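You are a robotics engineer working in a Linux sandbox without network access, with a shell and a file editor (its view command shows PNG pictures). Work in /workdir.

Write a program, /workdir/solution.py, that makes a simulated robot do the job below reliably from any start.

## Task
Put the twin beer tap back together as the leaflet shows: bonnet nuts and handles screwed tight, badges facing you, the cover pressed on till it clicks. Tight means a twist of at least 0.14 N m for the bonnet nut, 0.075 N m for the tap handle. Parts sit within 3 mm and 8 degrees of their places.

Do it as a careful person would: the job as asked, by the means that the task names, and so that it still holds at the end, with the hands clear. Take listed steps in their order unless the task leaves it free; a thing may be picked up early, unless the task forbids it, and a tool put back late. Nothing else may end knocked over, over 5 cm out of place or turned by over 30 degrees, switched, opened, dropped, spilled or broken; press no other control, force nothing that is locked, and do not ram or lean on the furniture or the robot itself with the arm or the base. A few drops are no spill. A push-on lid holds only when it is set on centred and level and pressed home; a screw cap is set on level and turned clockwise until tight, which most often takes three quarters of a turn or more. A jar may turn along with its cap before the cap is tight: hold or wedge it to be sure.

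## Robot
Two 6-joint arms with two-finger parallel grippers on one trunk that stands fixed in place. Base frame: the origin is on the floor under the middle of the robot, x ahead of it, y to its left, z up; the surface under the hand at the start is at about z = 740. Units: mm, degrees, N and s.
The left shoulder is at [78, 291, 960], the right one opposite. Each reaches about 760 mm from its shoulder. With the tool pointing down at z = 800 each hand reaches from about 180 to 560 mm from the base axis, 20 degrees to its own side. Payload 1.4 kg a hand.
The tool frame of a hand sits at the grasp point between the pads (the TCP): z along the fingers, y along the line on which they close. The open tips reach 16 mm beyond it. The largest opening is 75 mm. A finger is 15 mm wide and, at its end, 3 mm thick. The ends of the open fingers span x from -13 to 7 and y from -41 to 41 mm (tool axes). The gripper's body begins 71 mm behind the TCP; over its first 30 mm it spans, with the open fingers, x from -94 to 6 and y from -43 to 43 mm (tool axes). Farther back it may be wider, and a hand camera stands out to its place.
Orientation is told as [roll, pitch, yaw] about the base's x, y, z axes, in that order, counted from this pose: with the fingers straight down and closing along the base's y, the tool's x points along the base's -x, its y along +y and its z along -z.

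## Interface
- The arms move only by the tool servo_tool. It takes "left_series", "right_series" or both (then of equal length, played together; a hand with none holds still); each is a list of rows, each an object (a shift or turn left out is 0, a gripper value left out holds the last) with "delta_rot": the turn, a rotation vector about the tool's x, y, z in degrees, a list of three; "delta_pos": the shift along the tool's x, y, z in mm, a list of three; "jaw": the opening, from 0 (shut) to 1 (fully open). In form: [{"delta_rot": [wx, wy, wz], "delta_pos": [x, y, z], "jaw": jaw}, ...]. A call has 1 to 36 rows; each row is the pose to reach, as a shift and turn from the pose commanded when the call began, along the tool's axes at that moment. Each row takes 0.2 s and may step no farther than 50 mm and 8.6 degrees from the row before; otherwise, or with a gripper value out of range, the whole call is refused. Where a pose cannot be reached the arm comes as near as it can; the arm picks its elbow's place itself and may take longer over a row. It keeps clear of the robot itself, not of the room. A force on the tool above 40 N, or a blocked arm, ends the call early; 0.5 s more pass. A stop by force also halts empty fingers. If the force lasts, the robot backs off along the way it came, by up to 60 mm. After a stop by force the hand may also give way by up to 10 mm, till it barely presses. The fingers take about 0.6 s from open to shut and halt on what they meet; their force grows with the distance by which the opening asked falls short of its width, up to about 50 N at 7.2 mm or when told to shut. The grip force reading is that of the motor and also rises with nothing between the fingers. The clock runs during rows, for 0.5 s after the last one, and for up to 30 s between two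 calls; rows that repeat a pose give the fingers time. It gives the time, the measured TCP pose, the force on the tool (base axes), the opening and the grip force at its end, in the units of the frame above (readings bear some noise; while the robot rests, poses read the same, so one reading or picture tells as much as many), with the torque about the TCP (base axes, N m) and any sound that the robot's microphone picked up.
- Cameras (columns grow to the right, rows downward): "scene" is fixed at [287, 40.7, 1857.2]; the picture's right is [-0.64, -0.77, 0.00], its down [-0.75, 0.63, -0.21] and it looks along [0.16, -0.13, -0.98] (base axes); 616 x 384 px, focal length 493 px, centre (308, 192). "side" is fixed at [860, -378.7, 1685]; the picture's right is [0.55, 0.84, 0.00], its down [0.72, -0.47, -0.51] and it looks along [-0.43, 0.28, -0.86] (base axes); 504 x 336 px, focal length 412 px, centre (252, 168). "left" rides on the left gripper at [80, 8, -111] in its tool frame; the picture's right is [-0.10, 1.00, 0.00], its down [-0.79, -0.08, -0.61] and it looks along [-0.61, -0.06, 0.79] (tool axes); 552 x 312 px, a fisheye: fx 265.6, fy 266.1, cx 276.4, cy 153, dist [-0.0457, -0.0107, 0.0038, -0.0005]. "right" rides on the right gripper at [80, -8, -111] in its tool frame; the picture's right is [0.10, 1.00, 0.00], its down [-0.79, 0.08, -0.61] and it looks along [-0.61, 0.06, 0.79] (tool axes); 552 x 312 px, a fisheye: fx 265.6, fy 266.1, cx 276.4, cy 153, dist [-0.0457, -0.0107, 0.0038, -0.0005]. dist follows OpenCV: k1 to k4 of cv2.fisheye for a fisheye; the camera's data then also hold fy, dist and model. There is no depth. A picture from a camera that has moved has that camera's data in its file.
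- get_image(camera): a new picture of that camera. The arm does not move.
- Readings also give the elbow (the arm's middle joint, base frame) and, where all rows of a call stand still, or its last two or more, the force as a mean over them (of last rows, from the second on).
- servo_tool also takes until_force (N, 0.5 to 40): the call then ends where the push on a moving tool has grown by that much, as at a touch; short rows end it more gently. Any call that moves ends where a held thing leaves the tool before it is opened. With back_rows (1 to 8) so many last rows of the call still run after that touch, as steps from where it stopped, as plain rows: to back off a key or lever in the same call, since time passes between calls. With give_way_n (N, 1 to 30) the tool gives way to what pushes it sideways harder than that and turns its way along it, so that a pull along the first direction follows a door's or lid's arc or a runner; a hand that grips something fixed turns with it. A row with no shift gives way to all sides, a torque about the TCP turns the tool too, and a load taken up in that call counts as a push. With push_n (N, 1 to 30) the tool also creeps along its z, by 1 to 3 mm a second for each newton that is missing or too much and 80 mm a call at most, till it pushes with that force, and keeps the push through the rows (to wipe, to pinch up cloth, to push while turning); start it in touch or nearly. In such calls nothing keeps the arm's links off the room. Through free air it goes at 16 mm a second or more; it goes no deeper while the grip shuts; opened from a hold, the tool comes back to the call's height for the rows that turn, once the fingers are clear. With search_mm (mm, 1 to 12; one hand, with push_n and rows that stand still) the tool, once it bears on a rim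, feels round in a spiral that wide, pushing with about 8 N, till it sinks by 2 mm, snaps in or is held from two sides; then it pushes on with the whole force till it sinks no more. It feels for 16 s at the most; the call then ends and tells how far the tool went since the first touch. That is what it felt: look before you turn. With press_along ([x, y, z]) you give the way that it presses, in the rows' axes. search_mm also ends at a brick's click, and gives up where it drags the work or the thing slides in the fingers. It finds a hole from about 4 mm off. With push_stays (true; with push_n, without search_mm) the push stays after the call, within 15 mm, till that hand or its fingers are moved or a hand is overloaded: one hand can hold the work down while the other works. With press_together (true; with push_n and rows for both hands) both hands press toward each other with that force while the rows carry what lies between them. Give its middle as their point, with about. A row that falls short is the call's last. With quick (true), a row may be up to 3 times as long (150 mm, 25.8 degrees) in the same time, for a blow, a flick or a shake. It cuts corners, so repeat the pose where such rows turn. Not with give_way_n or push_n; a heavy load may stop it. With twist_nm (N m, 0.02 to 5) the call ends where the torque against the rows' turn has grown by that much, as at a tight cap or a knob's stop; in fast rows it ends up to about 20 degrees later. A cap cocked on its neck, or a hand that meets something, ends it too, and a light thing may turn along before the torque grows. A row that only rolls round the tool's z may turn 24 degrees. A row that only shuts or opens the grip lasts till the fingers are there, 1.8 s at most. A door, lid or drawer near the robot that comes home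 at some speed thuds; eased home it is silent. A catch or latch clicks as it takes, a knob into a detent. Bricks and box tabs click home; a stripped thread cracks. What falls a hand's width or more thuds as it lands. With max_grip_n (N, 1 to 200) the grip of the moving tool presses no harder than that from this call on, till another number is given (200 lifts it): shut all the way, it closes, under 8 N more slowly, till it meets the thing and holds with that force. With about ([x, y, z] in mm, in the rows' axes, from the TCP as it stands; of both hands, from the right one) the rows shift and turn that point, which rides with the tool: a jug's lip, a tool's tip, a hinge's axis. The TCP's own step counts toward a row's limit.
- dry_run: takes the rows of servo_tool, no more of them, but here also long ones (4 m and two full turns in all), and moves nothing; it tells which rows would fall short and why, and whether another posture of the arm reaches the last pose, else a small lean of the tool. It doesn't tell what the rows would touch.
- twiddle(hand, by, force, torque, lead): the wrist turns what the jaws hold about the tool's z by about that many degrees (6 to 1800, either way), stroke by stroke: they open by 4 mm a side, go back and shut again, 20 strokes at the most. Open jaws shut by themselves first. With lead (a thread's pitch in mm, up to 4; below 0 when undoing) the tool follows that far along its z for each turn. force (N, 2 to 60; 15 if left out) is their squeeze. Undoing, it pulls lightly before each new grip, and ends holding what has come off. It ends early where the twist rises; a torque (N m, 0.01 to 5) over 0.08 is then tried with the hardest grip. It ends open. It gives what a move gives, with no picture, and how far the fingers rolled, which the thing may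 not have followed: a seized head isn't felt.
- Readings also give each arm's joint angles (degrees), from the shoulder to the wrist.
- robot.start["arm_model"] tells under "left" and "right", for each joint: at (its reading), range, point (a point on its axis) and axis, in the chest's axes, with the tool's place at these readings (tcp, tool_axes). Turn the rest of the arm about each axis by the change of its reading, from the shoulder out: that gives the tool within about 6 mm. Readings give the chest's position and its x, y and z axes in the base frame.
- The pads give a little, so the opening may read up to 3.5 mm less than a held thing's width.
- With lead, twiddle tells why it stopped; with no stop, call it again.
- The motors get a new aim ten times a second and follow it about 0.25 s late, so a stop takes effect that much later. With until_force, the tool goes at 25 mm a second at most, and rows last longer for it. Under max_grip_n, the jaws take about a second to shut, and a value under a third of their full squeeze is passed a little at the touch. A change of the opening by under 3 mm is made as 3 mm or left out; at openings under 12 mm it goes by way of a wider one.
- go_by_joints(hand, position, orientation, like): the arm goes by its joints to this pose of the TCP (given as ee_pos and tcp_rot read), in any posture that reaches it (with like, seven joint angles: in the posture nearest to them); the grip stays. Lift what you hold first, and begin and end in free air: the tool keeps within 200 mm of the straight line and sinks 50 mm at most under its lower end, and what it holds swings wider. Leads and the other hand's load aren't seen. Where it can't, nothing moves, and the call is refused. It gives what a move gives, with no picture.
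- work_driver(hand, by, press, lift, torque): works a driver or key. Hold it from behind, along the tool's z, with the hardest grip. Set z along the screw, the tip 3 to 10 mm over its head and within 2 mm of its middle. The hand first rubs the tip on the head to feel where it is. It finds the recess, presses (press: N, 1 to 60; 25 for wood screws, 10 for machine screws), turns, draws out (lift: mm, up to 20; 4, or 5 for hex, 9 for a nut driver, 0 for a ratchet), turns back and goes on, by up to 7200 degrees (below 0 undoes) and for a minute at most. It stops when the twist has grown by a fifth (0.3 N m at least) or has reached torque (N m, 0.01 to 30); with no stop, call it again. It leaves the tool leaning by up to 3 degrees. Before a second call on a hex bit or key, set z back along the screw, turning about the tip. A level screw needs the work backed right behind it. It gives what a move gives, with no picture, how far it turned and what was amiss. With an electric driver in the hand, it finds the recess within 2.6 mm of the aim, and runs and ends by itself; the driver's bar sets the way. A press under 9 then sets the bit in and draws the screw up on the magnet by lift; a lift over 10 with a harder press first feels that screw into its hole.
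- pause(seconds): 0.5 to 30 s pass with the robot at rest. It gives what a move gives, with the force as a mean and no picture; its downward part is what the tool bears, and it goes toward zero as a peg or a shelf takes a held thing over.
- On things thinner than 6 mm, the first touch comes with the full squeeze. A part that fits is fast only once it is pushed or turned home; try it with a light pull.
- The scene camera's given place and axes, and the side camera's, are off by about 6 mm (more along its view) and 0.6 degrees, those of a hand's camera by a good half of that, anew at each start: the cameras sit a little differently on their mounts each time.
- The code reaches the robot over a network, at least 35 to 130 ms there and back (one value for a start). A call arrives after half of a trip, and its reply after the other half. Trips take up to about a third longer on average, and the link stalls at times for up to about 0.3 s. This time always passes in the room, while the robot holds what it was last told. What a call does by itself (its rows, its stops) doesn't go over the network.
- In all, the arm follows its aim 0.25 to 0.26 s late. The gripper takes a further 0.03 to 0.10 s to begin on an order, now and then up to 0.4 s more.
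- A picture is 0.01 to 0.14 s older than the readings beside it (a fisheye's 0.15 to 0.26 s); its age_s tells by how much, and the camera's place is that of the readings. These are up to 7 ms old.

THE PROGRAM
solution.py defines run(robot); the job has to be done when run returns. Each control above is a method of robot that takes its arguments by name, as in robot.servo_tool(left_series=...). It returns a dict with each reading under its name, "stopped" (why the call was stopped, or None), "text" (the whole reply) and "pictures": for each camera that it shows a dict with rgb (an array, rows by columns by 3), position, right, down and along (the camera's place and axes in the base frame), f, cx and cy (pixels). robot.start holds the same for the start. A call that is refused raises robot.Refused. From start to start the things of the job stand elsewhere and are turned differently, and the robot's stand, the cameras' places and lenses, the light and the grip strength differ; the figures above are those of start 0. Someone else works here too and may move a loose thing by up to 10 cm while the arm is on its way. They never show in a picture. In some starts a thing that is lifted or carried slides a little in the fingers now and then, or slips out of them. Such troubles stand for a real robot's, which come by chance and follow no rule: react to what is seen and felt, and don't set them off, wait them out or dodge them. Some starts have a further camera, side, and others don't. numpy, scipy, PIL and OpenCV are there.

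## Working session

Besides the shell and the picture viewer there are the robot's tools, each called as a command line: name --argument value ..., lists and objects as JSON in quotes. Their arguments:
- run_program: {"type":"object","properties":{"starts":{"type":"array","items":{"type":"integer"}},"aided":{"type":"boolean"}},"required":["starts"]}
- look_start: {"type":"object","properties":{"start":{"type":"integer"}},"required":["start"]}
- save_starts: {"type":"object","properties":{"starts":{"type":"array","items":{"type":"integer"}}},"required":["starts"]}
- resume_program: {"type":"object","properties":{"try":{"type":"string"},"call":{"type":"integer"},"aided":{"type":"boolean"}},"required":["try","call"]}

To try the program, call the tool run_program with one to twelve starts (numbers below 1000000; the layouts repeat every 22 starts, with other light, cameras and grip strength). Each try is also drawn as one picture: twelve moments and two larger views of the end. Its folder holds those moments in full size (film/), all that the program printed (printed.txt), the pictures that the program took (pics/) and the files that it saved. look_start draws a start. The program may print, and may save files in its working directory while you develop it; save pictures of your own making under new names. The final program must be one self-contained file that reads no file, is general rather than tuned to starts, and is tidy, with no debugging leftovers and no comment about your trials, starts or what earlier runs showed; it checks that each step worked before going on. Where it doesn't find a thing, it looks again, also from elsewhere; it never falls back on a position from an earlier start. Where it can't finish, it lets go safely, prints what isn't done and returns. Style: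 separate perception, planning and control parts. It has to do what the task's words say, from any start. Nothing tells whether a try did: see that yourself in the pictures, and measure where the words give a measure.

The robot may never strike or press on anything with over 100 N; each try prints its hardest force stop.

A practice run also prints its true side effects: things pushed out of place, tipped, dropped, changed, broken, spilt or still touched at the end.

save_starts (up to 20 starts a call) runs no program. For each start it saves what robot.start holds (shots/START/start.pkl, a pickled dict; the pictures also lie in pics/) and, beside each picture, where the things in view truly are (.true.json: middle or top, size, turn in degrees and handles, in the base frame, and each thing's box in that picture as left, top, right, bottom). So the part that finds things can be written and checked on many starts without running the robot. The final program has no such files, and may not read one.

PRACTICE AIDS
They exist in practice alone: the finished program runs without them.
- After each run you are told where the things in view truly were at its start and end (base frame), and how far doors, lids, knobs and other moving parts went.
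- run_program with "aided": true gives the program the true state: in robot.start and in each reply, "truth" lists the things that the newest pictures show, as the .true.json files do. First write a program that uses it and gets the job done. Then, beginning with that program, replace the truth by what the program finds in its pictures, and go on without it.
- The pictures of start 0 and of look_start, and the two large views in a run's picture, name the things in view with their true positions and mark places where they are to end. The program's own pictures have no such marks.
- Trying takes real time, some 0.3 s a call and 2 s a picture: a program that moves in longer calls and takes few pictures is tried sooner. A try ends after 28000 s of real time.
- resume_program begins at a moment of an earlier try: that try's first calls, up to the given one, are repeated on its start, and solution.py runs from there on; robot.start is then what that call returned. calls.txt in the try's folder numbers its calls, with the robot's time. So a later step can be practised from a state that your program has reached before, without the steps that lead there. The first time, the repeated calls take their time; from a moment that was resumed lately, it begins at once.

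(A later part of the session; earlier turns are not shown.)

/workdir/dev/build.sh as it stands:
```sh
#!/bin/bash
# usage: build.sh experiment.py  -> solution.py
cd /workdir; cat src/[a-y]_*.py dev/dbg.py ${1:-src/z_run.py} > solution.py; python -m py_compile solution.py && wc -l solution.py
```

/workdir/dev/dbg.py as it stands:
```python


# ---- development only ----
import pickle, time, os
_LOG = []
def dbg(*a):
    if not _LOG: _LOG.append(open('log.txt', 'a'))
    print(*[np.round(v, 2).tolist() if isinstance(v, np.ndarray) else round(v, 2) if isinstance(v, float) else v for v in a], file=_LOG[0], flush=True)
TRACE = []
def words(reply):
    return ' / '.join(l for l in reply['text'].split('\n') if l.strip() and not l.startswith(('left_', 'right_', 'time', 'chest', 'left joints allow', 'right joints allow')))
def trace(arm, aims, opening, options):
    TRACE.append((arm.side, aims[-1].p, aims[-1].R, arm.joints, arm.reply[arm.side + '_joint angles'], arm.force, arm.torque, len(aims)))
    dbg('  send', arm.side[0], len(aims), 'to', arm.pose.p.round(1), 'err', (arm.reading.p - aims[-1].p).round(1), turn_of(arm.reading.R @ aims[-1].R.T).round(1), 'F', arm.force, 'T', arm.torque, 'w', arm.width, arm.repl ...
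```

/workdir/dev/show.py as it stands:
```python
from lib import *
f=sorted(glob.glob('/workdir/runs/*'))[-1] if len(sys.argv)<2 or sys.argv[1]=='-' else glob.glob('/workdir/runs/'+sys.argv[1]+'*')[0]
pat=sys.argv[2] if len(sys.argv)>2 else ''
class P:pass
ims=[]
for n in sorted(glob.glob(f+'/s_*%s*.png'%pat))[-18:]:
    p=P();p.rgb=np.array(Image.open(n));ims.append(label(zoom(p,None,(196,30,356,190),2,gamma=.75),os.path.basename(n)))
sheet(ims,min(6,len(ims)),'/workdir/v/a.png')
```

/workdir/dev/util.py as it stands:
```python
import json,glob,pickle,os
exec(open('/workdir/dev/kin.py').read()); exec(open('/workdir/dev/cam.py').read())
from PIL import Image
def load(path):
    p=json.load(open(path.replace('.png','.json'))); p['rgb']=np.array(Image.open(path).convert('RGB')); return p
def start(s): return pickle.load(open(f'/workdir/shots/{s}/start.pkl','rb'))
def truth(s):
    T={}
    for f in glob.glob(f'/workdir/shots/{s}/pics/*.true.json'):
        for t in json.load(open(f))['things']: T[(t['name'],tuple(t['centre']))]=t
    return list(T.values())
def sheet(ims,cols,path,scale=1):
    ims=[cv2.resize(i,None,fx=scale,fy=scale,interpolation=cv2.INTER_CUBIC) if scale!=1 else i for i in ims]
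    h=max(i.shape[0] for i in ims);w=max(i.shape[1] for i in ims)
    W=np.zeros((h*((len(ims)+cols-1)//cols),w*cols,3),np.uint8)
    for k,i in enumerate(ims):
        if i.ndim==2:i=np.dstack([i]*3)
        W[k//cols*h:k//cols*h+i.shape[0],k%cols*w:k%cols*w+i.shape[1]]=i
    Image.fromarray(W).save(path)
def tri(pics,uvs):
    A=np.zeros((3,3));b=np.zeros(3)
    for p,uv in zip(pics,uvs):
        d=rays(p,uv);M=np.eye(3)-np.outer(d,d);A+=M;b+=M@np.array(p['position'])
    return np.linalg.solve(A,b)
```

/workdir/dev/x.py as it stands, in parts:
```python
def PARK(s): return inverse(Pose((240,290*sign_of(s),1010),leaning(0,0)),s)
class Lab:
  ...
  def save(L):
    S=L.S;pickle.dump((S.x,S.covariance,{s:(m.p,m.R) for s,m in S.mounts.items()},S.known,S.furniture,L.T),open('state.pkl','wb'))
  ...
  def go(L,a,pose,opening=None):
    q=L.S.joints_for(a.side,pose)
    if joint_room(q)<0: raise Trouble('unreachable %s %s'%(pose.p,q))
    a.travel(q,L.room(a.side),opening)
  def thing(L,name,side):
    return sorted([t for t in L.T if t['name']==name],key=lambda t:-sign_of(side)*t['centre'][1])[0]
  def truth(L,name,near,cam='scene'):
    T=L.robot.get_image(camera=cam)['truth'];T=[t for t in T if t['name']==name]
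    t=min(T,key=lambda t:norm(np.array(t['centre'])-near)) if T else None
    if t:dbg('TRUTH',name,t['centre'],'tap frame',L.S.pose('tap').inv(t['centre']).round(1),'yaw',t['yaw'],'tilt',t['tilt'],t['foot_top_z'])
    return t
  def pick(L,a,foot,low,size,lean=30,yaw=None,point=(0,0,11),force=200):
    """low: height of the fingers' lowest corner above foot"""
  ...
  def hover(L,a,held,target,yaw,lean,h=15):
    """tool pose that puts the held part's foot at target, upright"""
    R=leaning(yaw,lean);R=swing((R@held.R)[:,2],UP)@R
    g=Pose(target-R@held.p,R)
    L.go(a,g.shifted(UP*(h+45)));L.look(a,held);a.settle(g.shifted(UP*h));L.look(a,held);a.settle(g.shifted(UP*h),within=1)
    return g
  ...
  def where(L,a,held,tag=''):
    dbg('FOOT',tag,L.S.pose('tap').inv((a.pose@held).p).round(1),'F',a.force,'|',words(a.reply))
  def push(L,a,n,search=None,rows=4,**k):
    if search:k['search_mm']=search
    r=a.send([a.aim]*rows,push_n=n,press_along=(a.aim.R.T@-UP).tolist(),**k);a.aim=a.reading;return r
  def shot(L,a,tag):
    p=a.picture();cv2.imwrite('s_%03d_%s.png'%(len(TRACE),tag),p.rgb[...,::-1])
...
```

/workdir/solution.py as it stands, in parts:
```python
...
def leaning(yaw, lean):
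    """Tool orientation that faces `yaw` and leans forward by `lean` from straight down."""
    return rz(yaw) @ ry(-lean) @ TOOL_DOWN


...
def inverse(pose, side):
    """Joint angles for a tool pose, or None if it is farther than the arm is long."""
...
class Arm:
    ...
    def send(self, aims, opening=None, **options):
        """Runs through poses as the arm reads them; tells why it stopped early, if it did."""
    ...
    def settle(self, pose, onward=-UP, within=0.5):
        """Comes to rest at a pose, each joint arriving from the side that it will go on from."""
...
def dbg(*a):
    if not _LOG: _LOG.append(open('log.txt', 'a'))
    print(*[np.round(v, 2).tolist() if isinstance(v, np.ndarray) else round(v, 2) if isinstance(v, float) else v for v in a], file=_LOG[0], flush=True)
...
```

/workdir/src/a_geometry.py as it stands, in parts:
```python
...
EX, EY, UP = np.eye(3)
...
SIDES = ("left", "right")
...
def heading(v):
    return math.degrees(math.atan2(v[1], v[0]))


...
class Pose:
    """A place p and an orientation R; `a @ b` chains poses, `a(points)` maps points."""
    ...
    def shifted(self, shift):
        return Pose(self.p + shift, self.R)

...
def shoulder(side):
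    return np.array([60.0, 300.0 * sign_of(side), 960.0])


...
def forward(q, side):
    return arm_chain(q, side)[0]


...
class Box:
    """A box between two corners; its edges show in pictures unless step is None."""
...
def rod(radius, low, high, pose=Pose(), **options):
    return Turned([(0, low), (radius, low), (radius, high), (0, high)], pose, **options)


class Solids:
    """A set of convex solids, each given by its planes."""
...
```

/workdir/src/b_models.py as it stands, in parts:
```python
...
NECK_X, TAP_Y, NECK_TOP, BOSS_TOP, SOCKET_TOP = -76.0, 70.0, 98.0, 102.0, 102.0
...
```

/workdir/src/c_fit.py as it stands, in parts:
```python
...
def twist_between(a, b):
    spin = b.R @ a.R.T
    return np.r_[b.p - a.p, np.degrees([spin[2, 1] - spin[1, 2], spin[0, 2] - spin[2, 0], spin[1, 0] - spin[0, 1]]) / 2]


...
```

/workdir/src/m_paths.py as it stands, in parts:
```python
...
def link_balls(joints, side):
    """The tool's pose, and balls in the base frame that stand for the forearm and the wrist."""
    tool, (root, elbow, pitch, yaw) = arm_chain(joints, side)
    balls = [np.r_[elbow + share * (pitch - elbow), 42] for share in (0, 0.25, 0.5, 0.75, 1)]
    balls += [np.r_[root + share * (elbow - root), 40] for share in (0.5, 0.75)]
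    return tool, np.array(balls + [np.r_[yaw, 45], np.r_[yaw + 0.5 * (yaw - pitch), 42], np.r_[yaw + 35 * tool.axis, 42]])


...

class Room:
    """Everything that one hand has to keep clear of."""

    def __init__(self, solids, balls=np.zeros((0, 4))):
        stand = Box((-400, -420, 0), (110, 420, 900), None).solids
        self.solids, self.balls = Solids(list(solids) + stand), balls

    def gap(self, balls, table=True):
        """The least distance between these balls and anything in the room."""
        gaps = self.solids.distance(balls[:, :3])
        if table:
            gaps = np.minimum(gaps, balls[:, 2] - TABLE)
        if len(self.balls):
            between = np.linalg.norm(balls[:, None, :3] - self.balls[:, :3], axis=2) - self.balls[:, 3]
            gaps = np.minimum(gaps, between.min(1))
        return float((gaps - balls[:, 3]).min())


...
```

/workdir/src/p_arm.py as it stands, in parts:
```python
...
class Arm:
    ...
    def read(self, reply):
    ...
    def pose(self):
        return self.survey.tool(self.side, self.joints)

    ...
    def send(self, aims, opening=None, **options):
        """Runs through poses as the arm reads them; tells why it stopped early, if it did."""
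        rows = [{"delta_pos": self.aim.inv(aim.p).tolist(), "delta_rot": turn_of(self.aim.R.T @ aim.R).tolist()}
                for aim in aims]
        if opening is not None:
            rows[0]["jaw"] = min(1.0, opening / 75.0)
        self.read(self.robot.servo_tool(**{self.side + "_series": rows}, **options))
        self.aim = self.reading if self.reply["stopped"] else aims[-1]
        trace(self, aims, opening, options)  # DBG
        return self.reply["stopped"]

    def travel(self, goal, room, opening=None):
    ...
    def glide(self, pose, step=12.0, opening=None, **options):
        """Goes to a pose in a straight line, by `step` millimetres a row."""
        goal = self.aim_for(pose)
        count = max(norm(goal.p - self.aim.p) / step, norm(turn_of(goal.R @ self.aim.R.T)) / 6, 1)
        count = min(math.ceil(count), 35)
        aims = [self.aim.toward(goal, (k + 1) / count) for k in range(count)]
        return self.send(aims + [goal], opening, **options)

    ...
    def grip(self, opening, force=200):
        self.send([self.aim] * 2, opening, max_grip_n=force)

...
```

```bash
cd /workdir/dev; python - <<'E'
s=open('../src/m_paths.py').read()
s=s.replace('''        stand = Box((-400, -420, 0), (110, 420, 900), None).solids
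        self.solids, self.balls = Solids(list(solids) + stand), balls''','''        self.solids, self.balls = Solids(list(solids) + STAND), balls''')
s=s.replace('''class Room:''','''STAND = Box((-400, -440, 0), (160, 440, 865), None).solids + [
    solid for side in SIDES for solid in rod(72, -100, 55, Pose(shoulder(side)), step=None).solids]


class Room:''')
s=s.replace("for share in (0.5, 0.75)]","for share in (0.55, 0.8)]")
open('../src/m_paths.py','w').write(s)
s=open('../src/p_arm.py').read()
s=s.replace('''        self.aim = self.reading if self.reply["stopped"] else aims[-1]
''','''        stopped = self.reply["stopped"] or ("out of reach" if "out of reach" in self.reply["text"] else None)
        self.aim = self.reading if stopped else aims[-1]
''').replace('''        return self.reply["stopped"]
''','''        return stopped
''')
open('../src/p_arm.py','w').write(s)
E
cat > x1.py <<'E'
def run(robot):
    L=Lab(robot);S=L.S;tap=lambda *p:S.pose('tap')(p)
    for name,side,low,size,pt,tg,lean,push in(('manifold cover','right',2,44,(0,0,11),(0,0,102),16,25),('seat ring','right',5,18,(0,0,12),(NECK_X,-70,98),25,15),('seat ring','left',5,18,(0,0,12),(NECK_X,70,98),25,15)):
        a=L.A[side];t=L.thing(name,side);foot=np.r_[t['centre'][:2],t['foot_top_z'][0]]
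        g,held=L.pick(a,foot,low,size,lean=30,point=pt,force=200,yaw=80 if 'cover' in name else None)
        L.truth(name,a.pose.p,side);L.where(a,held,'lifted')
        g=L.hover(a,held,tap(*tg),heading(tap(*tg)-shoulder(side)),30,10);L.truth(name,a.pose.p,side);L.where(a,held,'hover');L.shot(a,'hover')
        a.glide(g.shifted(-UP*12),2,until_force=4);L.where(a,held,'touch');L.truth(name,a.pose.p,side)
        L.push(a,push,4);L.where(a,held,'search');L.truth(name,a.pose.p,side);L.shot(a,'pushed')
        a.grip(size+12);a.glide(a.pose.shifted(UP*50));L.truth(name,a.pose.p,side);L.shot(a,'free')
        L.go(a,forward(PARK(side),side));L.save()
E
cat x0.py x1.py > x.py; ./build.sh dev/x.py
```

```text
1171 solution.py
```

resume_program --try "010_start3" --call 38 --aided true

```text
start 3: the program crashed; ended at 113 s after 29 calls; force stops 0; side effects: none; picture: runs/014_start3/film.png
truly, at the start (base frame, mm): seat ring middle [608.0, 162.0, 746.0], turned 105.0 degrees; ball lever middle [498.0, 267.0, 788.0], turned -91.0 degrees; friction ring middle [347.0, 169.0, 744.0], turned 82.0 degrees; beer badge middle [496.0, 192.0, 783.0], turned -91.0 degrees; seat ring middle [327.0, 22.0, 746.0], turned 138.0 degrees; ball lever middle [417.0, -335.0, 788.0], turned -115.0 degrees; friction ring middle [586.0, -77.0, 744.0], turned 100.0 degrees; water badge middle [450.0, -267.0, 783.0], turned -115.0 degrees; bonnet nut middle [365.0, 105.0, 757.0], turned 31.0 degrees; tap handle middle [303.0, 207.0, 751.0], turned -25.0 degrees; bonnet nut middle [407.0, -107.0, 757.0], turned -2.0 degrees; tap handle middle [301.0, -265.0, 756.0], turned -140.0 degrees; manifold cover middle [262.0, -84.0, 747.0], turned -165.0 degrees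; parts board middle [458.0, 267.0, 759.0], turned -91.0 degrees; parts board middle [381.0, -317.0, 759.0], turned -115.0 degrees
truly, at the end (base frame, mm): seat ring middle [608.0, 162.0, 746.0], turned 105.0 degrees; ball lever middle [498.0, 267.0, 788.0], turned -91.0 degrees; friction ring middle [347.0, 169.0, 744.0], turned 82.0 degrees; beer badge middle [496.0, 192.0, 783.0], turned -91.0 degrees; seat ring middle [327.0, 22.0, 746.0], turned 138.0 degrees; ball lever middle [417.0, -335.0, 788.0], turned -115.0 degrees; friction ring middle [586.0, -77.0, 744.0], turned 100.0 degrees; water badge middle [450.0, -267.0, 783.0], turned -115.0 degrees; bonnet nut middle [365.0, 105.0, 757.0], turned 31.0 degrees; tap handle middle [303.0, 207.0, 751.0], turned -25.0 degrees; bonnet nut middle [407.0, -107.0, 757.0], turned -2.0 degrees; tap handle middle [301.0, -265.0, 756.0], turned -140.0 degrees; manifold cover middle [538.0, -7.0, 848.0], turned 146.0 degrees; parts board middle [458.0, 267.0, 759.0], turned -91.0 degrees; parts board middle [381.0, -317.0, 759.0], turned -115.0 degrees; leaflet middle [797.0, -82.0, 873.0], turned -88.0 degrees
Traceback (most recent call last):
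  File "solution.py", line 1171, in run
    L.go(a,forward(PARK(side),side));L.save()
    ~~~~^^^^^^^^^^^^^^^^^^^^^^^^^^^^
  File "solution.py", line 1129, in go
    a.travel(q,L.room(a.side),opening)
    ~~~~~~~~^^^^^^^^^^^^^^^^^^^^^^^^^^
  File "solution.py", line 1017, in travel
    raise Trouble("the %s hand was stopped on its way" % self.side)
<run_path>.Trouble: the right hand was stopped on its way
```

```bash
cd /workdir/dev; f=$(ls -d ../runs/* | tail -1); grep -E "^(TRUTH|grasped|FOOT)" $f/log.txt | cut -c1-420; python show.py
```

```text
grasped 42.7
TRUTH manifold cover [270.0, -84.0, 815.0] tap frame [-261.6, -74.3, 75.0] yaw -166.0 tilt 0 [808.0, 822.0]
FOOT lifted [-267.6, -71.9, 68.3] F [0.4, -1.2, -2.1] | 
TRUTH manifold cover [535.0, -9.0, 860.0] tap frame [3.3, 1.1, 120.0] yaw 145.0 tilt 0 [852.0, 867.0]
FOOT hover [0.0, -0.3, 111.6] F [-1.6, -0.6, 0.8] | 
FOOT touch [0.4, -0.0, 103.7] F [-1.3, -1.0, 1.2] | stopped in row 6 (right hand): the force on the tool changed by as much as was asked; the commanded pose now lies on the row's line, as far along as the tool got
TRUTH manifold cover [536.0, -9.0, 851.0] tap frame [4.3, 1.2, 111.0] yaw 145.0 tilt 0 [844.0, 859.0]
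FOOT search [-0.9, 4.3, 101.4] F [3.3, -0.5, 11.2] | right hand out of reach, approached as far as the arm can: row 4 (row 4: the arm would meet the robot's body; short by 0.0 mm and 0.0 degrees) / the right tool went since the first touch: [0.0, 0.0, -1.0]
TRUTH manifold cover [537.0, -8.0, 852.0] tap frame [5.3, 2.2, 112.0] yaw 148.0 tilt 1 [843.0, 860.0]
TRUTH manifold cover [538.0, -7.0, 848.0] tap frame [6.3, 3.2, 108.0] yaw 146.0 tilt 17 [832.0, 864.0]
```

```bash
cd /workdir/dev; f=$(ls -d ../runs/* | tail -1); tail -22 $f/log.txt | grep -v "^TRUTH\|^FOOT" | cut -c1-330; python show.py
```

```text
  send r 19 to [525.9, -14.7, 915.6] err [-0.8, -1.0, 0.0] [-0.5, -0.4, -0.3] F [-2.9, -3.6, -0.2] T [-0.02, 0.0, 0.02] w 42.7 51.2  
improve right doubt 3.0 [[248.0, 391.0]] 0.64
  send r 7 to [527.4, -15.5, 866.4] err [-1.6, -0.9, -1.8] [-0.5, 0.4, -0.5] F [4.1, 3.0, -0.6] T [-0.03, 0.04, -0.04] w 42.7 50.8  
  send r 7 to [528.3, -13.2, 872.7] err [-0.2, -0.5, 0.1] [-0.4, 0.2, -0.7] F [-5.1, -3.1, -1.5] T [-0.06, 0.0, -0.02] w 42.7 50.7  
  send r 7 to [526.2, -14.6, 871.2] err [-0.8, -1.4, 0.5] [-0.5, 0.1, -0.7] F [-1.6, 0.6, 0.7] T [-0.04, 0.03, -0.02] w 42.7 51.3  
  send r 7 to [527.1, -13.7, 872.4] err [-0.5, -1.6, 2.1] [-0.0, 0.2, -0.4] F [-6.7, -3.3, 0.4] T [0.0, -0.02, -0.09] w 42.7 50.7  
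improve right doubt 2.0 [[274.0, 455.0]] 0.60
  send r 7 to [526.7, -14.1, 870.2] err [-0.5, -1.9, 1.7] [-0.0, 0.1, -0.6] F [-1.6, -0.6, 0.8] T [-0.01, 0.02, -0.02] w 42.7 51.0  
  send r 12 to [527.1, -13.8, 862.3] err [-0.1, -1.9, 15.4] [-0.1, 0.0, -0.7] F [-1.3, -1.0, 1.2] T [0.01, -0.01, -0.01] w 42.7 50.7 {'until_force': 4} stopped in row 6 (right hand): the force on the tool changed by as much as was asked; the commanded pose now lies on the row's line, as far along as the tool got
  send r 4 to [524.2, -10.4, 859.2] err [-3.3, 3.0, -2.9] [2.2, -5.7, 2.9] F [3.3, -0.5, 11.2] T [0.07, 0.12, -0.05] w 42.7 50.4 {'push_n': 25, 'press_along': [0.53287627607073, -0.005907494755092747, 0.8461725449970057], 'search_mm': 4} right hand out of reach, approached as far as the arm can: row 4 (row 4: the arm would meet 
  send r 2 to [506.6, -17.3, 844.2] err [-17.4, -6.8, -15.3] [-2.2, 4.7, 0.6] F [0.2, -0.7, 2.7] T [0.04, -0.08, -0.05] w 55.7 0.0 {'max_grip_n': 200} 
  send r 5 to [488.7, -22.0, 873.8] err [-18.2, -6.6, -19.1] [-2.3, 5.5, 0.7] F [0.0, -0.8, -2.3] T [0.05, -0.02, 0.03] w 55.7 0.1  
  send r 13 to [262.7, -287.8, 1024.0] err [22.6, 2.7, 13.9] [-1.7, 4.0, 3.5] F [1.9, 0.0, 2.2] T [0.08, -0.04, 0.07] w 55.7 0.0  right hand out of reach, approached as far as the arm can: row 11 (row 11: joint 4 at its end (1 is at the shoulder); short by 18.0 mm and 2.0 degrees)
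```

View /workdir/v/a.png

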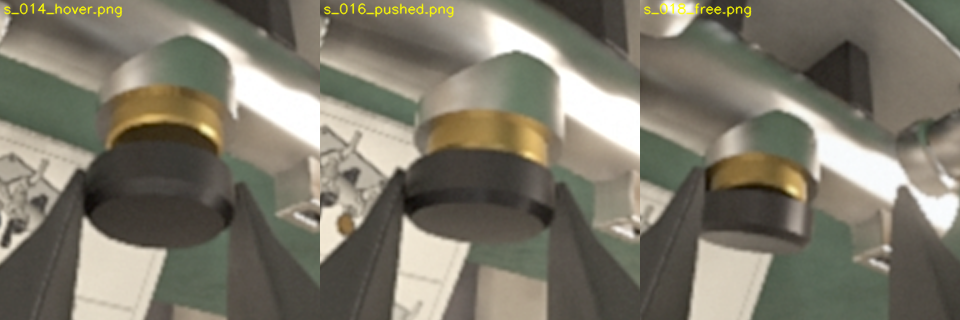

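```bash
cd /workdir/dev
cat > x1.py <<'E'
def run(robot):
    L=Lab(robot);S=L.S;a=L.A['right'];D=[]
    for p,yaw,lean in(((560,-200,742),10,30),((560,-200,742),50,20),((440,-190,742),-20,5)):
        R=leaning(yaw,lean);g=Pose(np.array(p)-R@[6,0,16.3],R)
        L.go(a,g.shifted(UP*80),0);a.settle(g.shifted(UP*12),within=1);D.append((inverse(a.aim,'right'),a.joints,a.force,a.torque,'free'))
        top=a.aim
        for d in (6,12,14,16,19,22,26,30,22,16,8):
            a.send([top.shifted(-UP*d)]*3);D.append((inverse(a.aim,'right'),a.joints,a.force,a.torque,d))
            dbg('P',d,a.pose((6,0,16.3)),a.force,a.torque,a.joints-inverse(a.aim,'right'))
        a.glide(g.shifted(UP*80))
    pickle.dump(D,open('d.pkl','wb'))
E
cat x0.py x1.py > x.py; ./build.sh dev/x.py
```

```text
1171 solution.py
```

resume_program --try "010_start3" --call 38 --aided true

```text
start 3: the program crashed; ended at 57 s after 2 calls; force stops 0; side effects: none; picture: runs/015_start3/film.png
truly, at the start (base frame, mm): seat ring middle [608.0, 162.0, 746.0], turned 105.0 degrees; ball lever middle [498.0, 267.0, 788.0], turned -91.0 degrees; friction ring middle [347.0, 169.0, 744.0], turned 82.0 degrees; beer badge middle [496.0, 192.0, 783.0], turned -91.0 degrees; seat ring middle [327.0, 22.0, 746.0], turned 138.0 degrees; ball lever middle [417.0, -335.0, 788.0], turned -115.0 degrees; friction ring middle [586.0, -77.0, 744.0], turned 100.0 degrees; water badge middle [450.0, -267.0, 783.0], turned -115.0 degrees; bonnet nut middle [365.0, 105.0, 757.0], turned 31.0 degrees; tap handle middle [303.0, 207.0, 751.0], turned -25.0 degrees; bonnet nut middle [407.0, -107.0, 757.0], turned -2.0 degrees; tap handle middle [301.0, -265.0, 756.0], turned -140.0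 degrees; manifold cover middle [262.0, -84.0, 747.0], turned -165.0 degrees; parts board middle [458.0, 267.0, 759.0], turned -91.0 degrees; parts board middle [381.0, -317.0, 759.0], turned -115.0 degrees
truly, at the end (base frame, mm): seat ring middle [608.0, 162.0, 746.0], turned 105.0 degrees; ball lever middle [498.0, 267.0, 788.0], turned -91.0 degrees; friction ring middle [347.0, 169.0, 744.0], turned 82.0 degrees; beer badge middle [496.0, 192.0, 783.0], turned -91.0 degrees; seat ring middle [327.0, 22.0, 746.0], turned 138.0 degrees; ball lever middle [417.0, -335.0, 788.0], turned -115.0 degrees; friction ring middle [586.0, -77.0, 744.0], turned 100.0 degrees; water badge middle [450.0, -267.0, 783.0], turned -115.0 degrees; bonnet nut middle [365.0, 105.0, 757.0], turned 31.0 degrees; tap handle middle [303.0, 207.0, 751.0], turned -25.0 degrees; bonnet nut middle [407.0, -107.0, 757.0], turned -2.0 degrees; tap handle middle [301.0, -265.0, 756.0], turned -140.0 degrees; manifold cover middle [262.0, -84.0, 747.0], turned -165.0 degrees; parts board middle [381.0, -317.0, 759.0], turned -115.0 degrees; parts board middle [458.0, 267.0, 759.0], turned -91.0 degrees; leaflet middle [797.0, -82.0, 873.0], turned -88.0 degrees
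Traceback (most recent call last):
  File "solution.py", line 1165, in run
    L.go(a,g.shifted(UP*80),0);a.settle(g.shifted(UP*12),within=1);D.append((inverse(a.aim,'right'),a.joints,a.force,a.torque,'free'))
                               ~~~~~~~~^^^^^^^^^^^^^^^^^^^^^^^^^^^
  File "solution.py", line 1042, in settle
    if self.send([forward(aim + share * run_up, self.side) for share in (1, 1, 0.6, 0.3, 0.1, 0, 0)]):
       ~~~~~~~~~^^^^^^^^^^^^^^^^^^^^^^^^^^^^^^^^^^^^^^^^^^^^^^^^^^^^^^^^^^^^^^^^^^^^^^^^^^^^^^^^^^^^^
  File "solution.py", line 991, in send
    self.read(self.robot.servo_tool(**{self.side + "_series": rows}, **options))
              ~~~~~~~~~~~~~~~~~~~~~^^^^^^^^^^^^^^^^^^^^^^^^^^^^^^^^^^^^^^^^^^^^
Refused: row 1 steps farther than a row can; nothing moved
```

```bash
cd /workdir/dev; f=$(ls -d ../runs/* | tail -1); grep "^P" $f/log.txt | tr -d ',' ; python - $f <<'E'
from lib import *
D=pickle.load(open(sys.argv[1]+'/d.pkl','rb'))
def jac(q,s):
    t=forward(q,s);return np.array([twist_between(t,forward(q+1e-3*e,s)) for e in np.eye(6)]).T*1e3
E=[];T=[]
for qc,q,F,M,_ in D:
    J=jac(q,'right');tau=(J[:3].T@F/1000*57.3+J[3:].T@M);E.append(q-qc);T.append(tau)
E=np.array(E);T=np.array(T)
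for j in range(6):
    c=np.polyfit(E[:,j],T[:,j],1);print(j,'Nm/deg',c,'Nm/rad',c[0]*57.3,'res',np.std(T[:,j]-np.polyval(c,E[:,j])),'range',np.ptp(E[:,j]))
E
```

```text
Traceback (most recent call last):
  File "<stdin>", line 2, in <module>
FileNotFoundError: [Errno 2] No such file or directory: '../runs/015_start3/d.pkl'
```

```bash
cd /workdir; wc -l src/* dev/*.py; cat dev/build.sh
```

```text
  296 src/a_geometry.py
   77 src/b_models.py
  239 src/c_fit.py
  224 src/d_survey.py
  109 src/m_paths.py
  115 src/p_arm.py
   25 dev/arm0.py
   30 dev/cam.py
   19 dev/col.py
   14 dev/dbg.py
   21 dev/e1.py
   29 dev/fing.py
   67 dev/fing2.py
   86 dev/fit0.py
   27 dev/fitkin.py
   64 dev/kin.py
   34 dev/lib.py
    8 dev/show.py
   38 dev/study.py
   28 dev/study2.py
   19 dev/t1.py
   25 dev/t2.py
    9 dev/t3.py
   20 dev/t4.py
   23 dev/tap1.py
   63 dev/tap2.py
   24 dev/util.py
   97 dev/x.py
   86 dev/x0.py
   11 dev/x1.py
 1927 total
#!/bin/bash
# usage: build.sh experiment.py  -> solution.py
cd /workdir; cat src/[a-y]_*.py dev/dbg.py ${1:-src/z_run.py} > solution.py; python -m py_compile solution.py && wc -l solution.py
```

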